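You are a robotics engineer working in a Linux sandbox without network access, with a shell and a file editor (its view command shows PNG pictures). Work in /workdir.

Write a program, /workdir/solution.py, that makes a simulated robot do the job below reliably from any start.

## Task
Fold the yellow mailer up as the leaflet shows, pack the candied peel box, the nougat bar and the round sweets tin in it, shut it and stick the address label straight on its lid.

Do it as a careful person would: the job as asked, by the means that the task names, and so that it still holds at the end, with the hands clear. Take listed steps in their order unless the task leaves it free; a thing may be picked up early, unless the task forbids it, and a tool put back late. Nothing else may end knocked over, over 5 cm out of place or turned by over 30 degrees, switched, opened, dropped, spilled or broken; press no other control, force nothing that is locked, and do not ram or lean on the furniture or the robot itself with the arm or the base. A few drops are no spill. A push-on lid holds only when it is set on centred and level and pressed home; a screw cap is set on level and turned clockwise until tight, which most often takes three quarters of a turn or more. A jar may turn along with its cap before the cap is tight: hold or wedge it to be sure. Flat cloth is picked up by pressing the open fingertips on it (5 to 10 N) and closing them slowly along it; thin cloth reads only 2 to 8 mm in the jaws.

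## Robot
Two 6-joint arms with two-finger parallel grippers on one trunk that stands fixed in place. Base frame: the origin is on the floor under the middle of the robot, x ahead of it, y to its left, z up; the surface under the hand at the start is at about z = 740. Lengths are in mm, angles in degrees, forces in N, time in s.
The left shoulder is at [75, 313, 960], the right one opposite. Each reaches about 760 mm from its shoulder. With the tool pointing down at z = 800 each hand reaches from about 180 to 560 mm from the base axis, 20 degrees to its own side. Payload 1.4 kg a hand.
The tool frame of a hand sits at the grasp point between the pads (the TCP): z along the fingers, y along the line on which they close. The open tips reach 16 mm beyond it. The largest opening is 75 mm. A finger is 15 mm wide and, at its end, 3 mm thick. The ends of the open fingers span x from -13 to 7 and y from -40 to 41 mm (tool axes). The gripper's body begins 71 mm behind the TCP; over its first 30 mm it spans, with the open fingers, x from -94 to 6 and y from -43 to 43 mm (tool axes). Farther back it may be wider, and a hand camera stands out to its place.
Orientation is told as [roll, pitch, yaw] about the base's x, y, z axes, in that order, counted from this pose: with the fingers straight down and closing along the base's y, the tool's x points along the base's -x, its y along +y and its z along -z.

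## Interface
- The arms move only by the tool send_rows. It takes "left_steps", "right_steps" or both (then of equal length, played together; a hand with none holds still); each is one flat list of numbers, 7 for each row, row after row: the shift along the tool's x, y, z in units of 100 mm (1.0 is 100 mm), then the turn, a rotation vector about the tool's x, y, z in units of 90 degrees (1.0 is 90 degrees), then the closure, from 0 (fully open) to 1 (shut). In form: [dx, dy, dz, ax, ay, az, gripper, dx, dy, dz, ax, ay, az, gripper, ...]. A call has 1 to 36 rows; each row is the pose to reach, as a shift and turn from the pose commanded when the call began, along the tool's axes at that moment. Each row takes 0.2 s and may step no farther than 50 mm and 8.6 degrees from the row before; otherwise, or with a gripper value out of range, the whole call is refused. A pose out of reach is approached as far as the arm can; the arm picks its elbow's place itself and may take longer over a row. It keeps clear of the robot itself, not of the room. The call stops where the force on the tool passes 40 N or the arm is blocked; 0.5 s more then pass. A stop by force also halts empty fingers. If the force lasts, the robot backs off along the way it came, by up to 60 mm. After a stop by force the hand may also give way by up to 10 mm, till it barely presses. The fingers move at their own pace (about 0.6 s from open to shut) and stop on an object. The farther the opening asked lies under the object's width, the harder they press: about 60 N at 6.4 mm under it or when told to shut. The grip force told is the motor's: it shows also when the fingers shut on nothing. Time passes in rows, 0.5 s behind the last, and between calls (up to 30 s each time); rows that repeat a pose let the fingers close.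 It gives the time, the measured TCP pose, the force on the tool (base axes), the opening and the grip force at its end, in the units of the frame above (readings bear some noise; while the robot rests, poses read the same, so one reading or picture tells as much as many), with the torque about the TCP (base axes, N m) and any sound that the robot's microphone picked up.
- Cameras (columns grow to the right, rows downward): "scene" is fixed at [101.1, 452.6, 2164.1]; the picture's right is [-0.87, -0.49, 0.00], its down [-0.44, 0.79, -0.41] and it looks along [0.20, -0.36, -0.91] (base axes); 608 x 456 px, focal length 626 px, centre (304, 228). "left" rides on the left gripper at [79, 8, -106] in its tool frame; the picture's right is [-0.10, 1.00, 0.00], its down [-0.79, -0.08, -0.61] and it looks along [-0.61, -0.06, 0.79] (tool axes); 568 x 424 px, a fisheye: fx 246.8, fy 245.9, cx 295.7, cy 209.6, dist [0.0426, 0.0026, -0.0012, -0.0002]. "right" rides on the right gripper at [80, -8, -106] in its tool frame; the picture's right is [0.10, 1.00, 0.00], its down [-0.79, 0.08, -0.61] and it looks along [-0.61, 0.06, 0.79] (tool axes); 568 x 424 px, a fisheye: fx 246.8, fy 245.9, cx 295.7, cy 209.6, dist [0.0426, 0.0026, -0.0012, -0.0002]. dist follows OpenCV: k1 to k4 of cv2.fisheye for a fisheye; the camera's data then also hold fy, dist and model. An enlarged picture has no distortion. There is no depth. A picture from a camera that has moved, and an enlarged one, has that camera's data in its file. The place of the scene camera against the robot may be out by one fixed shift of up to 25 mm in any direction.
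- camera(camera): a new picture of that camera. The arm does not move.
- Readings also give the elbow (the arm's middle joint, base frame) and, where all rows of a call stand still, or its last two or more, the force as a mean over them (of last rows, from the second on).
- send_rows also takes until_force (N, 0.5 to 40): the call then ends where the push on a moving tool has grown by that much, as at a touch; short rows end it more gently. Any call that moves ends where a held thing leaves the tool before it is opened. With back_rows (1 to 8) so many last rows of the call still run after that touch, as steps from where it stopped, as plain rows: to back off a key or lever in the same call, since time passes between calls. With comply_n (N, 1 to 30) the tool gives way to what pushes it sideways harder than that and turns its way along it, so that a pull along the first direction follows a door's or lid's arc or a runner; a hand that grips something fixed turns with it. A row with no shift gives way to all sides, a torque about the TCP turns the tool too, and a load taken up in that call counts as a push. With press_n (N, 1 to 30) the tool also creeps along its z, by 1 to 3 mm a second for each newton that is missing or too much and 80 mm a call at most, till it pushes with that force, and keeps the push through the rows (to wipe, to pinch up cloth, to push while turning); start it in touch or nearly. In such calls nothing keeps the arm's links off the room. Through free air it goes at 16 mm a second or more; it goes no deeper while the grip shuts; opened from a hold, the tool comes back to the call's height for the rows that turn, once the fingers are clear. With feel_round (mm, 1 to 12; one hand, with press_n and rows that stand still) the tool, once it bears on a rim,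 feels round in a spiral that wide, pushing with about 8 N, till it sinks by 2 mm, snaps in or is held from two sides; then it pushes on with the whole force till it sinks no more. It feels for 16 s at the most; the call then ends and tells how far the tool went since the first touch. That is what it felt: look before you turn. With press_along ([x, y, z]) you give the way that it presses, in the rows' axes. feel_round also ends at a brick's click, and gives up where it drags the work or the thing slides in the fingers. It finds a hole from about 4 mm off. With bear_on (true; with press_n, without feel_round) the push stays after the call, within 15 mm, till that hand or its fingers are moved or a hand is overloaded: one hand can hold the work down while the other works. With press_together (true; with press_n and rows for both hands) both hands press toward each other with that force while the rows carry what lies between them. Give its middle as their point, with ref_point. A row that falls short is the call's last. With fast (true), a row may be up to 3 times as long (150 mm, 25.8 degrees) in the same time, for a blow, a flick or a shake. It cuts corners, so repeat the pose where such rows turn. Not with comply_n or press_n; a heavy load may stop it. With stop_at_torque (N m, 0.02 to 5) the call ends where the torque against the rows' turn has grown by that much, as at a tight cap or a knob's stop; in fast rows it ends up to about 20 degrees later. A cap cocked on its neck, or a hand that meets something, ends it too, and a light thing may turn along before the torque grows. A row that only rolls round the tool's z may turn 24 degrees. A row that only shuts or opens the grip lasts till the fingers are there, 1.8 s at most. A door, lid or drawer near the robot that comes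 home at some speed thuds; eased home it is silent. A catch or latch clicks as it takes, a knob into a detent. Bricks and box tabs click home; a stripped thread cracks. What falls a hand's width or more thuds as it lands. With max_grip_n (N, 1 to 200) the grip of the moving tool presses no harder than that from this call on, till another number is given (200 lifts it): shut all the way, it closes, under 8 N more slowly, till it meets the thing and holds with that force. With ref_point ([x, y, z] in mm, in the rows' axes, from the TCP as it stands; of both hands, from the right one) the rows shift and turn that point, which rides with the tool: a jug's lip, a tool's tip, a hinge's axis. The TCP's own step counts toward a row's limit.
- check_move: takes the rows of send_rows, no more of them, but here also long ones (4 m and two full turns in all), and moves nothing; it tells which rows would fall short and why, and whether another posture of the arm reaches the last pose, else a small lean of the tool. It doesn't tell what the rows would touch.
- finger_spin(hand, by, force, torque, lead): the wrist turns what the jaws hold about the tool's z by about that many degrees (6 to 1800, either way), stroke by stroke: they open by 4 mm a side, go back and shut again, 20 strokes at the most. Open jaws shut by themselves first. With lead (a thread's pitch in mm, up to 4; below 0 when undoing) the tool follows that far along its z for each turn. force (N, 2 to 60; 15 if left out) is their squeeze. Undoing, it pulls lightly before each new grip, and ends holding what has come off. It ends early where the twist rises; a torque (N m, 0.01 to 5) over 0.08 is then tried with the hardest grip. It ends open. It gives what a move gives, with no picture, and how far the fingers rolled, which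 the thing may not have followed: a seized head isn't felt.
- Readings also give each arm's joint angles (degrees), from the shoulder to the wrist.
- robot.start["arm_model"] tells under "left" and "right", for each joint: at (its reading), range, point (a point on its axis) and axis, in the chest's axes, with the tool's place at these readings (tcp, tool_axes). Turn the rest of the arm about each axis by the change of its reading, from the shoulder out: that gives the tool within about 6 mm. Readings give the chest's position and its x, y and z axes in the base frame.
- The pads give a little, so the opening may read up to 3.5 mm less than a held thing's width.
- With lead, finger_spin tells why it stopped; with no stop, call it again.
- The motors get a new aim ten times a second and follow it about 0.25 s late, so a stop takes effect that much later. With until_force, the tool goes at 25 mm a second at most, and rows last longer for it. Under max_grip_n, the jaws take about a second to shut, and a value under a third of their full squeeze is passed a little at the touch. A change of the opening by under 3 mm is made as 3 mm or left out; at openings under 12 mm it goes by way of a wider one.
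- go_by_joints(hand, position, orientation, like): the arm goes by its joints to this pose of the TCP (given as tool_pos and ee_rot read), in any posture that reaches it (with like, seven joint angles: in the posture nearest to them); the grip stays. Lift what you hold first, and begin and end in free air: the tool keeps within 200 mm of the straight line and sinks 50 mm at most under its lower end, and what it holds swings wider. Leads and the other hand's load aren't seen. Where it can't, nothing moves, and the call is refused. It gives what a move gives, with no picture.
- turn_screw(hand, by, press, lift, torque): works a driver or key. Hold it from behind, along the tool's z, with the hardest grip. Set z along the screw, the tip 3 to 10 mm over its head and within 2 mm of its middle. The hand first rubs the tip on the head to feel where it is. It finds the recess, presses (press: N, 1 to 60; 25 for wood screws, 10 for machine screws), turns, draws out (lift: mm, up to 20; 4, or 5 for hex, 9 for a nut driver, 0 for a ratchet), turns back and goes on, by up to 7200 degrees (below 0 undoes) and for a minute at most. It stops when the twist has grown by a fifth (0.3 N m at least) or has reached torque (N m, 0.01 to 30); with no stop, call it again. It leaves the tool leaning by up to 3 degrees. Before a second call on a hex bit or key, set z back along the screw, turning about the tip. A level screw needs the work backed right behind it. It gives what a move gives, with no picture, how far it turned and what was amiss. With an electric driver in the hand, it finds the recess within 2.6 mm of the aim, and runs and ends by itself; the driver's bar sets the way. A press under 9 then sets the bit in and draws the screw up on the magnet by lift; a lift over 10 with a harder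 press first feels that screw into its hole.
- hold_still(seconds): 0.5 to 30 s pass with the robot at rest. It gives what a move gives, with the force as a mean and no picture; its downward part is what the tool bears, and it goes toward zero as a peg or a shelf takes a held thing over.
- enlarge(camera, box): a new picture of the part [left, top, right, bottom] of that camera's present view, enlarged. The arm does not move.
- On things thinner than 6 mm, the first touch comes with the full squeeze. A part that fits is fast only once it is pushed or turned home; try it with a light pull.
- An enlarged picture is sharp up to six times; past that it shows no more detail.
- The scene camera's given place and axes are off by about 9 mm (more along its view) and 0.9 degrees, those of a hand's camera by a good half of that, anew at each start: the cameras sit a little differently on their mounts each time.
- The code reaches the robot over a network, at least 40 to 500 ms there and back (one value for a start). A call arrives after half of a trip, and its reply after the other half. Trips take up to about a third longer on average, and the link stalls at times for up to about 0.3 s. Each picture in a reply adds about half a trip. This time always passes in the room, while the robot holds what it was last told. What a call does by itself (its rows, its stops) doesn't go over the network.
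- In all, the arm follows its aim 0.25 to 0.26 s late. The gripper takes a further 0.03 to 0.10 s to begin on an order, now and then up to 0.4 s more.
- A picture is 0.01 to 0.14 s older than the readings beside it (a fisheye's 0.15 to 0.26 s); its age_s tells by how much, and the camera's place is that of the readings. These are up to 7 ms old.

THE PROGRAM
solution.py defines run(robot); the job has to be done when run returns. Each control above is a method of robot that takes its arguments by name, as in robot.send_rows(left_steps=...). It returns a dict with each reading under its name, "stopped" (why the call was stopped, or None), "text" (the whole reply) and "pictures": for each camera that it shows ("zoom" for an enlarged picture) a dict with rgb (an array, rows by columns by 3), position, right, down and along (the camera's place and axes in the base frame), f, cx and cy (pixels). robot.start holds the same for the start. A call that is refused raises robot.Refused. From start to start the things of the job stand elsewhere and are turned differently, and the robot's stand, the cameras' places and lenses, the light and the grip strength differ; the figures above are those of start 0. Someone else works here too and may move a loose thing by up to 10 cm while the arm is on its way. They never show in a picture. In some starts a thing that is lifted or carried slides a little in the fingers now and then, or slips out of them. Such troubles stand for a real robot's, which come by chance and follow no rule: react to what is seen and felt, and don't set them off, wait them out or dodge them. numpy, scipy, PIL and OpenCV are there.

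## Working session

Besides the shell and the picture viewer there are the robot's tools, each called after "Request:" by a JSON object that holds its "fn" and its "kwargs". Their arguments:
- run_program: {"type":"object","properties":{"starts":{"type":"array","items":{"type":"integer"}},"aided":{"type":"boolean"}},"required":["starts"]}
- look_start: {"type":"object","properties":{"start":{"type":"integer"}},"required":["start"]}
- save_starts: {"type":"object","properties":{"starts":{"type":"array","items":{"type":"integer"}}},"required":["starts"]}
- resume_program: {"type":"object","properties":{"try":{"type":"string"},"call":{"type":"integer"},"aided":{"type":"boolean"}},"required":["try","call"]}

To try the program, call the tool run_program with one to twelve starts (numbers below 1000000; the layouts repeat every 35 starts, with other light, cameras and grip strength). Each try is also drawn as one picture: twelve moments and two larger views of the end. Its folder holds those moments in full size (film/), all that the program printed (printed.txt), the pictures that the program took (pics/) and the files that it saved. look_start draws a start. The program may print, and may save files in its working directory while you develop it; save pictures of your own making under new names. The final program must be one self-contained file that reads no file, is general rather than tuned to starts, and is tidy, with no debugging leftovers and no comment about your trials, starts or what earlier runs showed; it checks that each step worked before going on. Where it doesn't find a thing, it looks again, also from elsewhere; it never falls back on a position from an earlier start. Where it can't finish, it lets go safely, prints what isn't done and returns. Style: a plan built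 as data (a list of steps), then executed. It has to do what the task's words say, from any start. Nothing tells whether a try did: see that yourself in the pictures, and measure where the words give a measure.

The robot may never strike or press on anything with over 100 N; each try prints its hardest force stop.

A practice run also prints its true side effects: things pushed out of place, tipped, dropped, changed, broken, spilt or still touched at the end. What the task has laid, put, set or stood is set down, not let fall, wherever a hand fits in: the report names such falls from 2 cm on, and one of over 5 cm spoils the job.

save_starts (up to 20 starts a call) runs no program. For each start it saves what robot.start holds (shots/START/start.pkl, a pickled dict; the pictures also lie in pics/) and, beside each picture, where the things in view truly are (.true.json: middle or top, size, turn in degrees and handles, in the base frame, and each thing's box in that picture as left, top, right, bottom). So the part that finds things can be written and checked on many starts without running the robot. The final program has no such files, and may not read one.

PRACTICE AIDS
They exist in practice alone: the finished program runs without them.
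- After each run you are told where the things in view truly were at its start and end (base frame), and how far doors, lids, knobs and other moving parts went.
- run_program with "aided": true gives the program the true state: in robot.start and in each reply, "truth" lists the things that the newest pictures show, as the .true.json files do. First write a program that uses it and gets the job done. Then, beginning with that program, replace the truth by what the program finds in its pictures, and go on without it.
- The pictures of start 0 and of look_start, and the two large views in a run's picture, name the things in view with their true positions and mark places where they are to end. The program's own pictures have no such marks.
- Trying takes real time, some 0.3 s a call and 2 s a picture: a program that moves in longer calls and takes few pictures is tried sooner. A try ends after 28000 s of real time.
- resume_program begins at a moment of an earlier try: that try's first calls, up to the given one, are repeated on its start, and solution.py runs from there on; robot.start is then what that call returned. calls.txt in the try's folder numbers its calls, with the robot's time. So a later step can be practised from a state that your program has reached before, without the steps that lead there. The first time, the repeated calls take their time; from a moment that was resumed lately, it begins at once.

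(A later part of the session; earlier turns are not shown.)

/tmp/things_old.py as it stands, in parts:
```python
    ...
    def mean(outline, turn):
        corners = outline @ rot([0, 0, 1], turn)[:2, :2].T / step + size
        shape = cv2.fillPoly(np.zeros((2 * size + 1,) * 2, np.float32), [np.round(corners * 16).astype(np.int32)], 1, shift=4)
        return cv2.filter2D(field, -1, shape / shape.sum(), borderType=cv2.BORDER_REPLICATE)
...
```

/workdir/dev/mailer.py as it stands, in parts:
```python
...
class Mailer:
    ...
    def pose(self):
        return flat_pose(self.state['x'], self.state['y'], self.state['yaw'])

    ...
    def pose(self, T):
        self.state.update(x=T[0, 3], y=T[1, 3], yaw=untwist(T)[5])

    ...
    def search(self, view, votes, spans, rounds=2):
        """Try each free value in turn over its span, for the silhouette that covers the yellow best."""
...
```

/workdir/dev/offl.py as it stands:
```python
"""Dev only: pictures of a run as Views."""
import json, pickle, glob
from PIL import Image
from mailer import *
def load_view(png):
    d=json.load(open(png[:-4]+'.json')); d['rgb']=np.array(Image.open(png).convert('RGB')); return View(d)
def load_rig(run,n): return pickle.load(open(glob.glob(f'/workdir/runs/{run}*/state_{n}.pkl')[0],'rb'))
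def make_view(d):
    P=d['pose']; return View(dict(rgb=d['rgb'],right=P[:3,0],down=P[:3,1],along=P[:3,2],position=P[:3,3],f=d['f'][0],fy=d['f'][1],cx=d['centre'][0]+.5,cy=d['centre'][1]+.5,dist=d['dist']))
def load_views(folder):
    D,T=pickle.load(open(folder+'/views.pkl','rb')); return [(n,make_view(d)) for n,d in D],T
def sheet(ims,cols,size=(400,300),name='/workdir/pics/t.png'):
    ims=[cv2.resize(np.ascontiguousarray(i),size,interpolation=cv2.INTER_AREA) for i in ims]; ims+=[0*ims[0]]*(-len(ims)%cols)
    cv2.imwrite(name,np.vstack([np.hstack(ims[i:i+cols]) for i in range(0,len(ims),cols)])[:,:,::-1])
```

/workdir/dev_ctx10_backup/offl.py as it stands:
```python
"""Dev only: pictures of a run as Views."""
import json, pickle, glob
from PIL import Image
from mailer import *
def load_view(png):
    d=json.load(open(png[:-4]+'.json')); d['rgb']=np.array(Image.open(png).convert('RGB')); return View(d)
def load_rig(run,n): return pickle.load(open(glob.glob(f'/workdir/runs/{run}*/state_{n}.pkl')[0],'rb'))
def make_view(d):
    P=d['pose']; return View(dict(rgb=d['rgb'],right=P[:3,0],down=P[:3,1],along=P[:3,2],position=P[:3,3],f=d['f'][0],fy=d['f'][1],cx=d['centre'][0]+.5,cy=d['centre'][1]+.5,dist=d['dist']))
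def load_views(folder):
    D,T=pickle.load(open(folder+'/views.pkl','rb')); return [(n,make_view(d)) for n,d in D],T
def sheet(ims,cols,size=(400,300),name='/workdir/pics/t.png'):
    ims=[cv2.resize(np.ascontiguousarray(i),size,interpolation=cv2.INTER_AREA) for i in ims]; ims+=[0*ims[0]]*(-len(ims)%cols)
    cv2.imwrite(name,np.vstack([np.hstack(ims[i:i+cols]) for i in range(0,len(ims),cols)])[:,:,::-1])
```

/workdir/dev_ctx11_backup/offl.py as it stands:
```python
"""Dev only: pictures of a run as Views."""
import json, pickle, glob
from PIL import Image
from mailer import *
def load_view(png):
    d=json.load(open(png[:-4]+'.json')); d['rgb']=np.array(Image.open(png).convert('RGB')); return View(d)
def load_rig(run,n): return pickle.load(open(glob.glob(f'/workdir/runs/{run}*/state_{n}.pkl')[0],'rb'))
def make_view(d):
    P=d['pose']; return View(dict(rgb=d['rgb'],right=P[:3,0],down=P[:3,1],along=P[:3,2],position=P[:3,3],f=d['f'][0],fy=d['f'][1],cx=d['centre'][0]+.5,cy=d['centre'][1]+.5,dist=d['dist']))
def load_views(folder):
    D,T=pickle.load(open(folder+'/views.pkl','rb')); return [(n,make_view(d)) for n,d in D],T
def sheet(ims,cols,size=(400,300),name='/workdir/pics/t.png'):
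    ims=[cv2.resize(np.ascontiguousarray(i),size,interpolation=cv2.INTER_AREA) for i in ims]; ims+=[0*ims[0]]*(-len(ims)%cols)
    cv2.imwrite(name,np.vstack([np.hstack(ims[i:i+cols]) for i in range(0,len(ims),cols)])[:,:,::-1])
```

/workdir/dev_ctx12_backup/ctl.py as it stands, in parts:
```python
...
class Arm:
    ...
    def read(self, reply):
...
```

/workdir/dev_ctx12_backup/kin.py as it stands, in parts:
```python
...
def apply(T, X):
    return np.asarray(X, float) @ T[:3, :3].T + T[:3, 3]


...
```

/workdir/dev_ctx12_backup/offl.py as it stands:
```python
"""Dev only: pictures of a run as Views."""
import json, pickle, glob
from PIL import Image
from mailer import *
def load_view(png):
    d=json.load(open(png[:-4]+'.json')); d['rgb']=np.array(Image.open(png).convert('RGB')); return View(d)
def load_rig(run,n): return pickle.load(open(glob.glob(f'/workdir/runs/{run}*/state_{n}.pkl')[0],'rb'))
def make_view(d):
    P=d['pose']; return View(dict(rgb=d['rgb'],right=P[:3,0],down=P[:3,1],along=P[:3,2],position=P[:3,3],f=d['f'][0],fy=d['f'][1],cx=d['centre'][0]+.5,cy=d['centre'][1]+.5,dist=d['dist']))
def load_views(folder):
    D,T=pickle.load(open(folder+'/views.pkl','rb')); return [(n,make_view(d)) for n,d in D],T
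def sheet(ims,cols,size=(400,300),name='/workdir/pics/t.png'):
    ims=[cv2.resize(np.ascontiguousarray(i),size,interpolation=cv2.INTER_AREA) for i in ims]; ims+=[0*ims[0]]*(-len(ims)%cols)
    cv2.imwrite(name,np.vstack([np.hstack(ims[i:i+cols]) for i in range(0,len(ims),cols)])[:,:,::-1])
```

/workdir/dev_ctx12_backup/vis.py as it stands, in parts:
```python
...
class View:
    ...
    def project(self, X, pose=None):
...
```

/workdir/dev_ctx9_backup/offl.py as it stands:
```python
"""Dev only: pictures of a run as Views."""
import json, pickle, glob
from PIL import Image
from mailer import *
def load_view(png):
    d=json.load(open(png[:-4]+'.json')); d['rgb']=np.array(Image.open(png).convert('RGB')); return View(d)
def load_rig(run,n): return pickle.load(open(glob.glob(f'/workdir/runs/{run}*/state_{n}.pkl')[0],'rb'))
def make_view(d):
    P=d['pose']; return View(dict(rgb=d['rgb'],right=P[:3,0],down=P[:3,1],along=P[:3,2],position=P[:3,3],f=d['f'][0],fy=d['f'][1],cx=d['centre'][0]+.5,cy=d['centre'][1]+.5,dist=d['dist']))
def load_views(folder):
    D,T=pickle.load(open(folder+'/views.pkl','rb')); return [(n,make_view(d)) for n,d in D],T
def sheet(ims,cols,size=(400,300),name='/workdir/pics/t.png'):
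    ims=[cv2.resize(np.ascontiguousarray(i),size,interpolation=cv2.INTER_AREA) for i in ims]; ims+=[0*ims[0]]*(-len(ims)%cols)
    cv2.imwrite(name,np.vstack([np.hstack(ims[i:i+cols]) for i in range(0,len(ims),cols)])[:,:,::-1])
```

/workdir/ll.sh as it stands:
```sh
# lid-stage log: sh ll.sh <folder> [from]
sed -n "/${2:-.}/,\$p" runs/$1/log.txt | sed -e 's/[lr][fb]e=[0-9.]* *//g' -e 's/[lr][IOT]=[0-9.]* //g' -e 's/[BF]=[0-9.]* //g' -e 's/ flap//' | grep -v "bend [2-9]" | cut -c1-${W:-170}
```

```bash
cd /workdir; cat dev/goods.py; cat > /tmp/t.py <<'EOF'
import sys; sys.path.insert(0,'/workdir/dev')
from offl import *
last=None
for f in sorted(glob.glob('runs/069_start6/see_*.pkl')):
    T=pickle.load(open(f,'rb'))[4]; b=[(t['centre'],t['yaw']) for t in T if t['name']=='order board']
    if b and b!=last: print(f,b); last=b
EOF
python3 /tmp/t.py; grep -e "^==" -e THING runs/069_start6/log.txt | cut -c1-110
```

```text
from lid import *
from things import *

LIKE = 0.58        # the likeness from which on a thing counts as seen


def swung(hand, angle, reach=0., lean=0.):
    """The parking pose, turned outward round the shoulder."""
    shoulder = np.array([60, -300 * SIDE[hand], 0])
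    T = hand_pose(apply(park_pose(hand), TIP) + [reach, 0, 20] - shoulder, [-1, 0, 0], -lean)
    return rigid(rot(UP, -SIDE[hand] * angle), shoulder) @ T


def around(middle, half, z):
    return [(middle[0] + a * half, middle[1] + b * half, z) for a in (-1, 1) for b in (-1, 1)]


def look_closely(rig, thing, pose):
    return fit_thing(rig.zoom(around(pose[:2, 3], max(np.abs(thing.patches[0][1]).max(), 75) + 15, pose[2, 3])), thing, pose)


def find(rig, thing, side):
    """The pose of a thing's top on this side of the table. Where it isn't seen, the arm there moves out of the way, and at last looks itself."""
    hand, middle = HAND[side], (430, -350 * side)
    for camera, pose in [('scene', swung(hand, 35)), ('scene', swung(hand, -65)), (hand, swung(hand, -30, 70, 15)), (hand, swung(hand, 10, 70, 15))]:
        rig.move(250, 3, **{hand: rig.route(hand, pose)})
        view = rig.zoom(around(middle, 260, TABLE), 0) if camera == 'scene' else rig.look(hand)
        pose, likeness = fit_thing(view, thing, spot(view, thing, middle, 350))
        if camera == 'scene' and likeness > LIKE - 0.15:
            pose, likeness = look_closely(rig, thing, pose)
        note_thing(rig, f'find {camera}', thing, pose, likeness)
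        if likeness > LIKE:
            return pose
    raise Trouble(f'the {thing.name} is not to be seen')


# How a thing is packed: its width in the jaws, the turns at which they fit on it, how far from its middle they take it, and where
# its foot goes in the mailer.
Good = namedtuple('Good', 'thing width turns ahead place')
SWEETS_TIN = Good(TIN, 53, range(0, 360, 15), 0, flat_pose(35, -5, -90, CARD + 3) @ rigid(rot([1, 0, 0], 8)))
PEEL_BOX = Good(PEEL, 50, (0, 180), 7, flat_pose(-28, 2, -90, CARD) @ rigid(rot([1, 0, 0], -2)))
NOUGAT_BAR = Good(NOUGAT, 34, (0, 180), 0, flat_pose(3, -5, 180, CARD + 17))


def holding_pose(good, z=0.):
    """The hand on a thing that is `z` above where it stands; it leans so that its fingers go into the mailer."""
    return hand_pose([good.ahead, 0, 6.5 + z], [1, 0, 0], 28)


def beside_mailer(good):
    """Where the hand passes on its way to and from the open mailer, clear of the lid's wing."""
    T = good.place @ holding_pose(good)
    return moved(T, *(np.array([-215, -20, 115]) - apply(T, TIP)))


def in_mailer(rig, pose):
    return bool(np.all(np.abs(apply(inv(rig.mailer.pose), pose[:3, 3])[:2]) < [66, 42]))


def holds(rig, good):
    return abs(rig.arm['left'].width - good.width + 1) < 5


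def pick_up(rig, good, pose):
    """Look at a thing from above, feel for what it stands on, and lift it; tells whether the jaws have it."""
    arm, thing, gap = rig.arm['left'], good.thing, min(good.width + 22, OPEN)
    foot = lambda turn: pose @ flat_pose(0, 0, turn, -thing.depth)

    def spare(turn):
        poses = [foot(turn) @ holding_pose(good, z) for z in (0, 100)]
        free = min(min(arm.margin(T), clearance(T, gap, rig.mailer.pose, (-140, -56, 0), (140, 60, 245))) for T in poses)
        return min(free, 22) - 4 * foot(turn)[0, 0]
    turn = max(good.turns, key=spare)
    rig.box, arm.point = foot(turn), TIP
    fly(rig, -1, holding_pose(good, 60), gap, 40, 3)
    rig.wait(0.5)
    view, yaw = rig.look('left'), int(untwist(pose)[5])
    pose, likeness = fit_thing(view, thing, spot(view, thing, pose[:2, 3], 90, range(yaw - 12, yaw + 13, 6)), 6)
    note_thing(rig, 'hover', thing, pose, likeness)
    if likeness > LIKE:
        rig.box = foot(turn)
        rig.reach(70, 1.5, left=[rig.box @ holding_pose(good, z) for z in (40, 24)])
        go(rig, -1, [Way(holding_pose(good, -4), -3 * UP)], 30, 3)
        height = apply(inv(rig.box), arm.tip)[2] - 3
        note(rig, 'down', ['left'])
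        if height < 13:
            rig.box = raised(rig.box, height)
            go(rig, -1, [holding_pose(good)], 30, 2)
            go(rig, -1, [Way(holding_pose(good), gap=0)], 30, 6, max_grip_n=5)
            note(rig, 'shut', ['left'])
            if not holds(rig, good):
                go(rig, -1, [Way(holding_pose(good), gap=OPEN)], 30, 3)
    go(rig, -1, [holding_pose(good, 30), holding_pose(good, 100)], 80)
    return arm.gap == 0 and holds(rig, good)


def put_in(rig, good):
    """Carry a thing over the mailer's wall, set it down inside and let go."""
    arm = rig.arm['left']
    at = lambda z, v=0.: moved(good.place @ holding_pose(good), 0, v, z)
    high = 98 - good.place[2, 3]
    rig.box = rig.mailer.pose
    rig.move(160, left=rig.route('left', rig.box @ beside_mailer(good)))
    if holds(rig, good):
        see(rig)
        rig.reach(110, 1.5, left=[rig.box @ T for T in (at(high + 8, -12), at(high - 8, -3))])
        note(rig, 'over', ['left'])
        if holds(rig, good):
            go(rig, -1, [at(14)], 55, 1)
            go(rig, -1, [Way(at(-1), -2 * UP)], 25, 3)
            note(rig, 'set', ['left'])
            sunk = np.clip((inv(rig.box) @ arm.pose - at(0))[2, 3], -4, 20)
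            go(rig, -1, [at(sunk)], 25)
            go(rig, -1, [Way(at(sunk), gap=good.width + 7)], 25, 4)
            note(rig, 'open', ['left'])
            go(rig, -1, [at(30 + sunk)], 35)
        go(rig, -1, [at(high - 8, -3), at(high + 8, -12), beside_mailer(good)], 110)
    go(rig, -1, [Way(beside_mailer(good), gap=OPEN)])


def pack(rig, good):
    pose = find(rig, good.thing, -1)
    if in_mailer(rig, pose):
        return True
    if not pick_up(rig, good, pose):
        return False
    put_in(rig, good)
    park(rig, -1)
    see(rig)
    thing = lying_on(good.thing, CARD_COLOUR)
    view = rig.zoom(around(rig.box[:2, 3], 100, TABLE + 20))
    pose, likeness = fit_thing(view, thing, spot(view, thing._replace(top=good.place[2, 3] + thing.depth), rig.box[:2, 3], 100))
    note_thing(rig, 'packed', thing, pose, likeness)
    return likeness > LIKE - 0.15 and in_mailer(rig, pose)
runs/069_start6/see_0045.pkl [([445.0, 373.0, 744.0], 99.0)]
runs/069_start6/see_0055.pkl [([461.0, 366.0, 744.0], 106.0)]
runs/069_start6/see_0068.pkl [([467.0, 364.0, 744.0], 109.0)]
runs/069_start6/see_0081.pkl [([468.0, 364.0, 744.0], 109.0)]
== 0 calibrate the arms on the flat mailer call 37 t=72.6 box=356,56,-71,t0
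40 THING find scene board 0.69 438,378,749,101 | 445,373,740-749,y99,t0
43 THING find scene  label 0.98 417,-353,815,-82 | 416,-367,814-816,y-83,t0
== 1 find room for folding call 44 t=85.0 box=356,56,-71,t0
== 2 lift the left side flap call 81 t=161.3 box=342,25,-86,t0 lI=23
== 3 lift the right side flap call 104 t=211.2 box=350,5,-92,t0 lI=23 rI=23
== 4 lift the front wall call 116 t=241.1 box=348,5,-92,t0 lI=23 rI=23
== 5 lift the back wall call 129 t=269.3 box=350,6,-92,t14 lI=23 rI=23
== 6 fold the back wall up call 144 t=330.3 box=347,6,-92,t0 lI=23 rI=23
== 7 make room at the front wall call 152 t=347.4 box=408,4,-92,t0 lI=22 rI=22
== 8 fold the front wall up call 166 t=404.7 box=408,4,-92,t0 lI=22 rI=22
== 9 fold the left ears in call 199 t=477.3 B=81 F=83 box=407,4,-92,t0 lI=22
== 10 roll and lock the left side wall call 229 t=546.9 B=88 F=88 box=408,39,-91,t0 lI=90 lO=90 lT=90 lbe=90 l
== 11 fold the right ears in call 250 t=587.9 B=88 F=88 box=408,39,-91,t0 lI=90 lO=90 lT=91 lbe=90 lfe=90 rfe=
== 12 roll and lock the right side wall call 285 t=660.6 box=396,7,-91,t0 lO=90 lT=90 lfe=90
288 THING find scene ts tin 0.93 530,396,766,109 | 543,390,749-766,y109,t0
293 THING hover ts tin 0.92 535,400,762,109 | 543,390,749-766,y109,t0
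316 THING packed ts tin 0.84 379,-18,763,106 | 384,-26,743-760,y105,t0
== 13 pack the round sweets tin call 316 t=714.3 box=396,7,-91,t0 lO=90 lT=90 lfe=90
319 THING find scene el box 0.93 455,369,766,106 | 467,364,749-766,y105,t0
323 THING hover el box 0.90 456,366,760,105 | 467,364,749-766,y105,t0
346 THING packed el box 0.70 385,43,760,180 | 389,35,743-760,y179,t0
== 14 pack the candied peel box call 346 t=768.6 box=396,7,-91,t0 lO=90 lT=90 lfe=90
349 THING find scene at bar 0.91 380,344,766,112 | 391,339,749-766,y112,t0
353 THING hover at bar 0.83 381,338,757,113 | 391,339,749-766,y112,t0
372 THING packed at bar 0.62 387,19,777,90 | 392,9,760-777,y89,t0
== 15 pack the nougat bar call 372 t=818.2 box=397,7,-91,t0 lO=90 lT=90 lfe=90
== 16 fold the lid's wings and tuck flap in call 424 t=945.5 box=395,4,-92,t0 lT=90 lW=88 lfe=90
== 17 tuck the lid in call 456 t=1007.8 box=395,4,-92,t0 lO=90 lT=90 lfe=90
== 18 press the lid home call 456 t=1007.8 box=395,4,-92,t0 lO=90 lT=90 lfe=90
459 THING find scene  label 0.98 417,-353,815,-82 | 416,-367,814-816,y-83,t0
467 THING hand [ 6.7 -2.8 -4.1  0.   0.  -0.1]  label 0.97 415,-360,811,-82 | 416,-367,814-816,y-83,t0
479 THING hanging [-4.  -1.7  0.   0.   0.   0. ]  label 0.88 395,-4,850,-91 | 398,-13,832-882,y-93,t40
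482 THING hanging [ 1.6 -0.   0.   0.   0.  -1.9]  label 0.88 397,-9,849,-93 | 400,-18,829-881,y-94,t40
== 19 lay the address label on the lid call 494 t=1080.6 box=395,4,-92,t0 lT=90 lfe=90
497 THING stuck [ 1.3 -2.5  0.   0.   0.  -2.6]  label 0.92 388,-9,816,-93 | 393,-17,812-816,y-94,t3
== 20 press the label down call 515 t=1114.4 box=395,4,-92,t0 lT=90 lfe=90
```

```bash
cd /workdir; for s in 3 9; do sed -n '/== 12/,/== 15/p' runs/069_start$s/log.txt | grep -e over -e " set" -e " open" -e FAILED -e '!' -e packed | sed -e 's/[lr][fb]e=[0-9.]* *//g' -e 's/[lr][IOT]=[0-9.]* //g' -e 's/[BF]=[0-9.]* //g' | cut -c1-150; done; echo; sed -n '/== 12/,/== 13/p' runs/069_start5/log.txt | sed -e 's/[lr][fb]e=[0-9.]* *//g' -e 's/[lr][IOT]=[0-9.]* //g' -e 's/[BF]=[0-9.]* //g' | cut -c1-130 | head -9;  grep -h -e "hanging" -e stuck -e "^grip" runs/069_start*/log.txt | cut -c1-130
```

```text
300 THING hover ts tin 0.90 470,400,761,109 | 491,385,749-766,y108,t0
312 over l:(34,-7,97) e(-0,1,1) L(-7,-28) w52.1 f3 | box=398,14,-93,t0 384,-19,826-851,y104,t7
314 set l:(35,-8,12) e(1,-3,1) L(-8,-28) w52.1 f5 | box=398,14,-93,t0 384,-19,742-765,y103,t5
316 open l:(34,-6,12) e(-0,-1,-0) L(-8,-28) w60.1 f3 | box=398,14,-93,t0 385,-20,743-760,y103,t0
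322 THING packed ts tin 0.85 374,-12,763,103 | 385,-20,743-760,y103,t0
329 THING hover el box 0.90 393,365,759,106 | 415,360,749-766,y104,t0
342 over l:(-28,-7,96) e(-0,1,-0) L(2,-28) w49.3 f2 | box=398,14,-93,t0 394,41,828-847,y177,t3
344 set l:(-30,-9,11) e(-2,-4,3) L(2,-27) w49.3 f4 | box=398,14,-93,t0 392,44,743-763,y176,t3
346 open l:(-27,-5,14) e(1,0,3) L(2,-28) w57.4 f3 | box=398,14,-93,t0 395,41,743-760,y177,t0
352 THING packed el box 0.74 383,49,760,178 | 395,41,743-760,y177,t0
359 THING hover at bar 0.80 318,337,761,113 | 339,335,749-766,y111,t0
369 over l:(4,-8,98) e(1,0,2) L(-28,-0) w33.5 f4 | box=398,14,-93,t0 391,18,832-850,y87,t1
   !370 send_rows None ['the left forearm leant on something, up to 6 N']
   !371 send_rows None ['the left forearm leant on something, up to 11 N']
371 set l:(6,2,25) e(3,7,-0) L(-29,-1) w33.5 f2 | box=398,14,-94,t0 401,17,760-777,y87,t0
373 open l:(5,-0,26) e(2,5,1) L(-28,-1) w41.2 f2 | box=398,14,-94,t2 401,17,761-780,y87,t2
379 THING packed at bar 0.71 382,28,777,89 | 394,19,760-777,y87,t0
306 THING hover ts tin 0.94 346,445,759,-106 | 361,440,749-766,y-106,t0
318 over l:(34,-7,96) e(-0,1,-0) L(-8,-28) w52.0 f1 | box=395,6,-92,t0 384,-27,825-849,y-91,t8
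320 set l:(33,-8,12) e(-1,-3,1) L(-8,-28) w52.0 f4 | box=395,6,-92,t0 381,-25,743-764,y-90,t4
322 open l:(34,-6,13) e(-0,-1,1) L(-8,-28) w60.0 f2 | box=395,6,-92,t0 381,-26,743-760,y-90,t0
328 THING packed ts tin 0.83 376,-16,763,-90 | 381,-26,743-760,y-90,t0
335 THING hover el box 0.92 421,435,758,-108 | 438,418,749-766,y-110,t0
   !345 send_rows stopped in row 1 (left hand): the held thing left the tool; the commanded pose is now the measured one []
349 over l:(-27,-8,98) e(1,-0,2) L(2,-28) w0.0 f2 | box=395,6,-92,t0 382,226,740-757,y179,t0
354 THING packed el box 0.18 428,-79,760,-151 | 382,226,740-757,y179,t0
FAILED 14 pack the candied peel box
362 THING hover el box 0.87 374,236,752,-179 | 382,226,740-757,y179,t0
374 over l:(-27,-7,97) e(1,1,1) L(2,-28) w49.2 f1 | box=395,6,-92,t0 394,34,829-849,y178,t3
376 set l:(-30,-10,11) e(-2,-5,3) L(2,-27) w49.6 f6 | box=395,6,-92,t0 390,37,743-761,y178,t2
378 open l:(-27,-5,13) e(1,0,2) L(2,-28) w57.6 f3 | box=394,7,-92,t0 393,37,743-760,y177,t0
384 THING packed el box 0.71 386,47,760,178 | 393,37,743-760,y177,t0
391 THING hover at bar 0.84 498,418,758,-102 | 515,396,749-766,y-103,t0
404 over l:(4,-8,96) e(1,0,-1) L(-28,-0) w33.2 f2 | box=394,7,-92,t0 387,14,831-849,y88,t1
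   !405 send_rows None ['the left forearm leant on something, up to 5 N']
   !406 send_rows None ['the left forearm leant on something, up to 11 N']
406 set l:(7,-0,24) e(4,5,-1) L(-29,-1) w33.2 f2 | box=394,7,-92,t0 394,11,760-777,y87,t0
408 open l:(5,-3,25) e(2,2,1) L(-28,-1) w41.2 f3 | box=394,7,-92,t3 394,12,762-780,y87,t3
414 THING packed at bar 0.61 384,23,777,88 | 390,13,760-777,y87,t0

== 12 roll and lock the right side wall call 282 t=634.5 box=390,8,-92,t0 
285 THING find scene ts tin 0.95 437,357,766,-18 | 446,352,749-766,y-19,t0
291 THING hover ts tin 0.92 441,359,761,-19 | 446,352,749-766,y-19,t0
294 down l:(7,2,7) e(7,2,5) L(27,-0) w72.9 f13 | box=390,8,-92,t0 446,352,749-766,y-18,t0
296 shut l:(-2,-0,8) e(-2,0,1) L(28,0) w52.2 f1 | box=390,8,-92,t0 446,352,749-766,y-18,t0
   !297 send_rows stopped in row 6 (left hand): the held thing left the tool; the commanded pose is now the measured one []
FAILED 13 pack the round sweets tin
301 THING find scene ts tin 0.95 438,357,766,-16 | 446,352,749-766,y-17,t0
306 THING hover ts tin 0.92 441,360,759,-18 | 446,352,749-766,y-17,t0
grip 111.55 Grip(side=1, turn=15, camera=-1, taking=36, laying=42) 28
grip 93.75 Grip(side=1, turn=15, camera=-1, taking=36, laying=42) 0
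494 THING hanging [ 2.2 -1.7  0.   0.   0.  -0.9]  label 0.84 421,-3,858,-66 | 435,-1,827-885,y-66,t46
499 THING hanging [ 0.9  1.6  0.   0.   0.  -0.2]  label 0.85 423,-0,856,-65 | 437,3,829-886,y-65,t46
513 THING stuck [ 0.   5.8  0.   0.   0.  -1.4]  label 0.93 418,-2,816,-66 | 432,0,812-816,y-66,t3
grip 115.3 Grip(side=1, turn=30, camera=-1, taking=36, laying=30) 28
grip 99.0 Grip(side=1, turn=30, camera=-1, taking=36, laying=36) 0
513 THING hanging [ 9.1 -1.8  0.   0.   0.  -1.1]  label 0.82 421,-7,856,-68 | 425,-2,832-883,y-67,t40
518 THING hanging [0.4 1.2 0.  0.  0.  1.4]  label 0.82 421,2,855,-65 | 424,7,833-884,y-65,t40
532 THING stuck [ 0.5 -1.1  0.   0.   0.   0.6]  label 0.93 412,0,816,-66 | 417,4,812-816,y-64,t3
grip 112.3 Grip(side=1, turn=30, camera=-1, taking=24, laying=30) 28
grip 94.5 Grip(side=1, turn=30, camera=-1, taking=24, laying=30) 0
505 THING hanging [ 0.8 -1.7  0.   0.   0.  -0.4]  label 0.85 423,0,848,-65 | 422,-7,827-872,y-66,t35
508 THING hanging [ 0.6  0.8 -0.   0.   0.   0.2]  label 0.85 425,2,849,-64 | 424,-5,828-873,y-66,t35
522 THING stuck [-1.6 -1.5  0.   0.   0.   0.1]  label 0.94 418,1,816,-64 | 418,-7,812-816,y-65,t3
grip 111.0 Grip(side=1, turn=0, camera=1, taking=66, laying=36) 0
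479 THING hanging [-4.  -1.7  0.   0.   0.   0. ]  label 0.88 395,-4,850,-91 | 398,-13,832-882,y-93,t40
482 THING hanging [ 1.6 -0.   0.   0.   0.  -1.9]  label 0.88 397,-9,849,-93 | 400,-18,829-881,y-94,t40
497 THING stuck [ 1.3 -2.5  0.   0.   0.  -2.6]  label 0.92 388,-9,816,-93 | 393,-17,812-816,y-94,t3
grip 115.3 Grip(side=1, turn=30, camera=-1, taking=36, laying=30) 28
grip 97.5 Grip(side=1, turn=30, camera=-1, taking=36, laying=30) 0
533 THING hanging [-0.5 -2.2  0.   0.   0.   0.4]  label 0.85 421,4,853,-65 | 425,-7,830-875,y-66,t34
538 THING hanging [-0.1 -1.   0.   0.   0.  -0.5]  label 0.85 422,4,850,-65 | 427,-7,827-872,y-67,t35
553 THING stuck [ 0.2 -1.5  0.   0.   0.   0.4]  label 0.90 418,2,816,-65 | 423,-8,812-816,y-67,t3
```

```bash
cd /workdir; cat > /tmp/t.py <<'EOF'
import sys; sys.path.insert(0,'/workdir/dev')
from offl import *
ims=[]
for run in ['069_start0','069_start1','069_start3','069_start4','069_start5','069_start6','069_start9','069_start12','065_start16','061_start2']:
    n=re.search(r'^== 1 .*call (\d+)',open(f'runs/{run}/log.txt').read(),re.M)[1]
    rig=pickle.load(open(f'runs/{run}/state_{n}.pkl','rb'))
    ys=np.linspace(330,-330,640)+np.mean(apply(rig.box,[[0,100,0]])[:,1]); ds=np.linspace(260,0,200)
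    D,Y=np.meshgrid(ds,ys,indexing='ij'); P=np.stack([rig.far+D*.75,Y,740+D*.6],-1)
    out=np.zeros((200,640,3),np.uint8); best=np.zeros((200,640))
    for f in sorted(glob.glob(f'runs/{run}/pics/*.png'))[:60]:
        try: v=load_view(f)
        except Exception: continue
        if v.pose[2,3]<1500: continue
        px=v.project(P.reshape(-1,3)).reshape(200,640,2).astype(np.float32); h,w=v.rgb.shape[:2]
        ok=(px[...,0]>0)&(px[...,0]<w-1)&(px[...,1]>0)&(px[...,1]<h-1)&(v.f[0]>best)
        out[ok]=cv2.remap(v.rgb,px[...,0],px[...,1],cv2.INTER_CUBIC)[ok]; best[ok]=v.f[0]
    cv2.putText(out,run[4:],(2,14),0,.5,(255,0,0),1); ims.append(out)
sheet(ims,2,(640,200))
EOF
python3 /tmp/t.py
```

```text
(no output)
```

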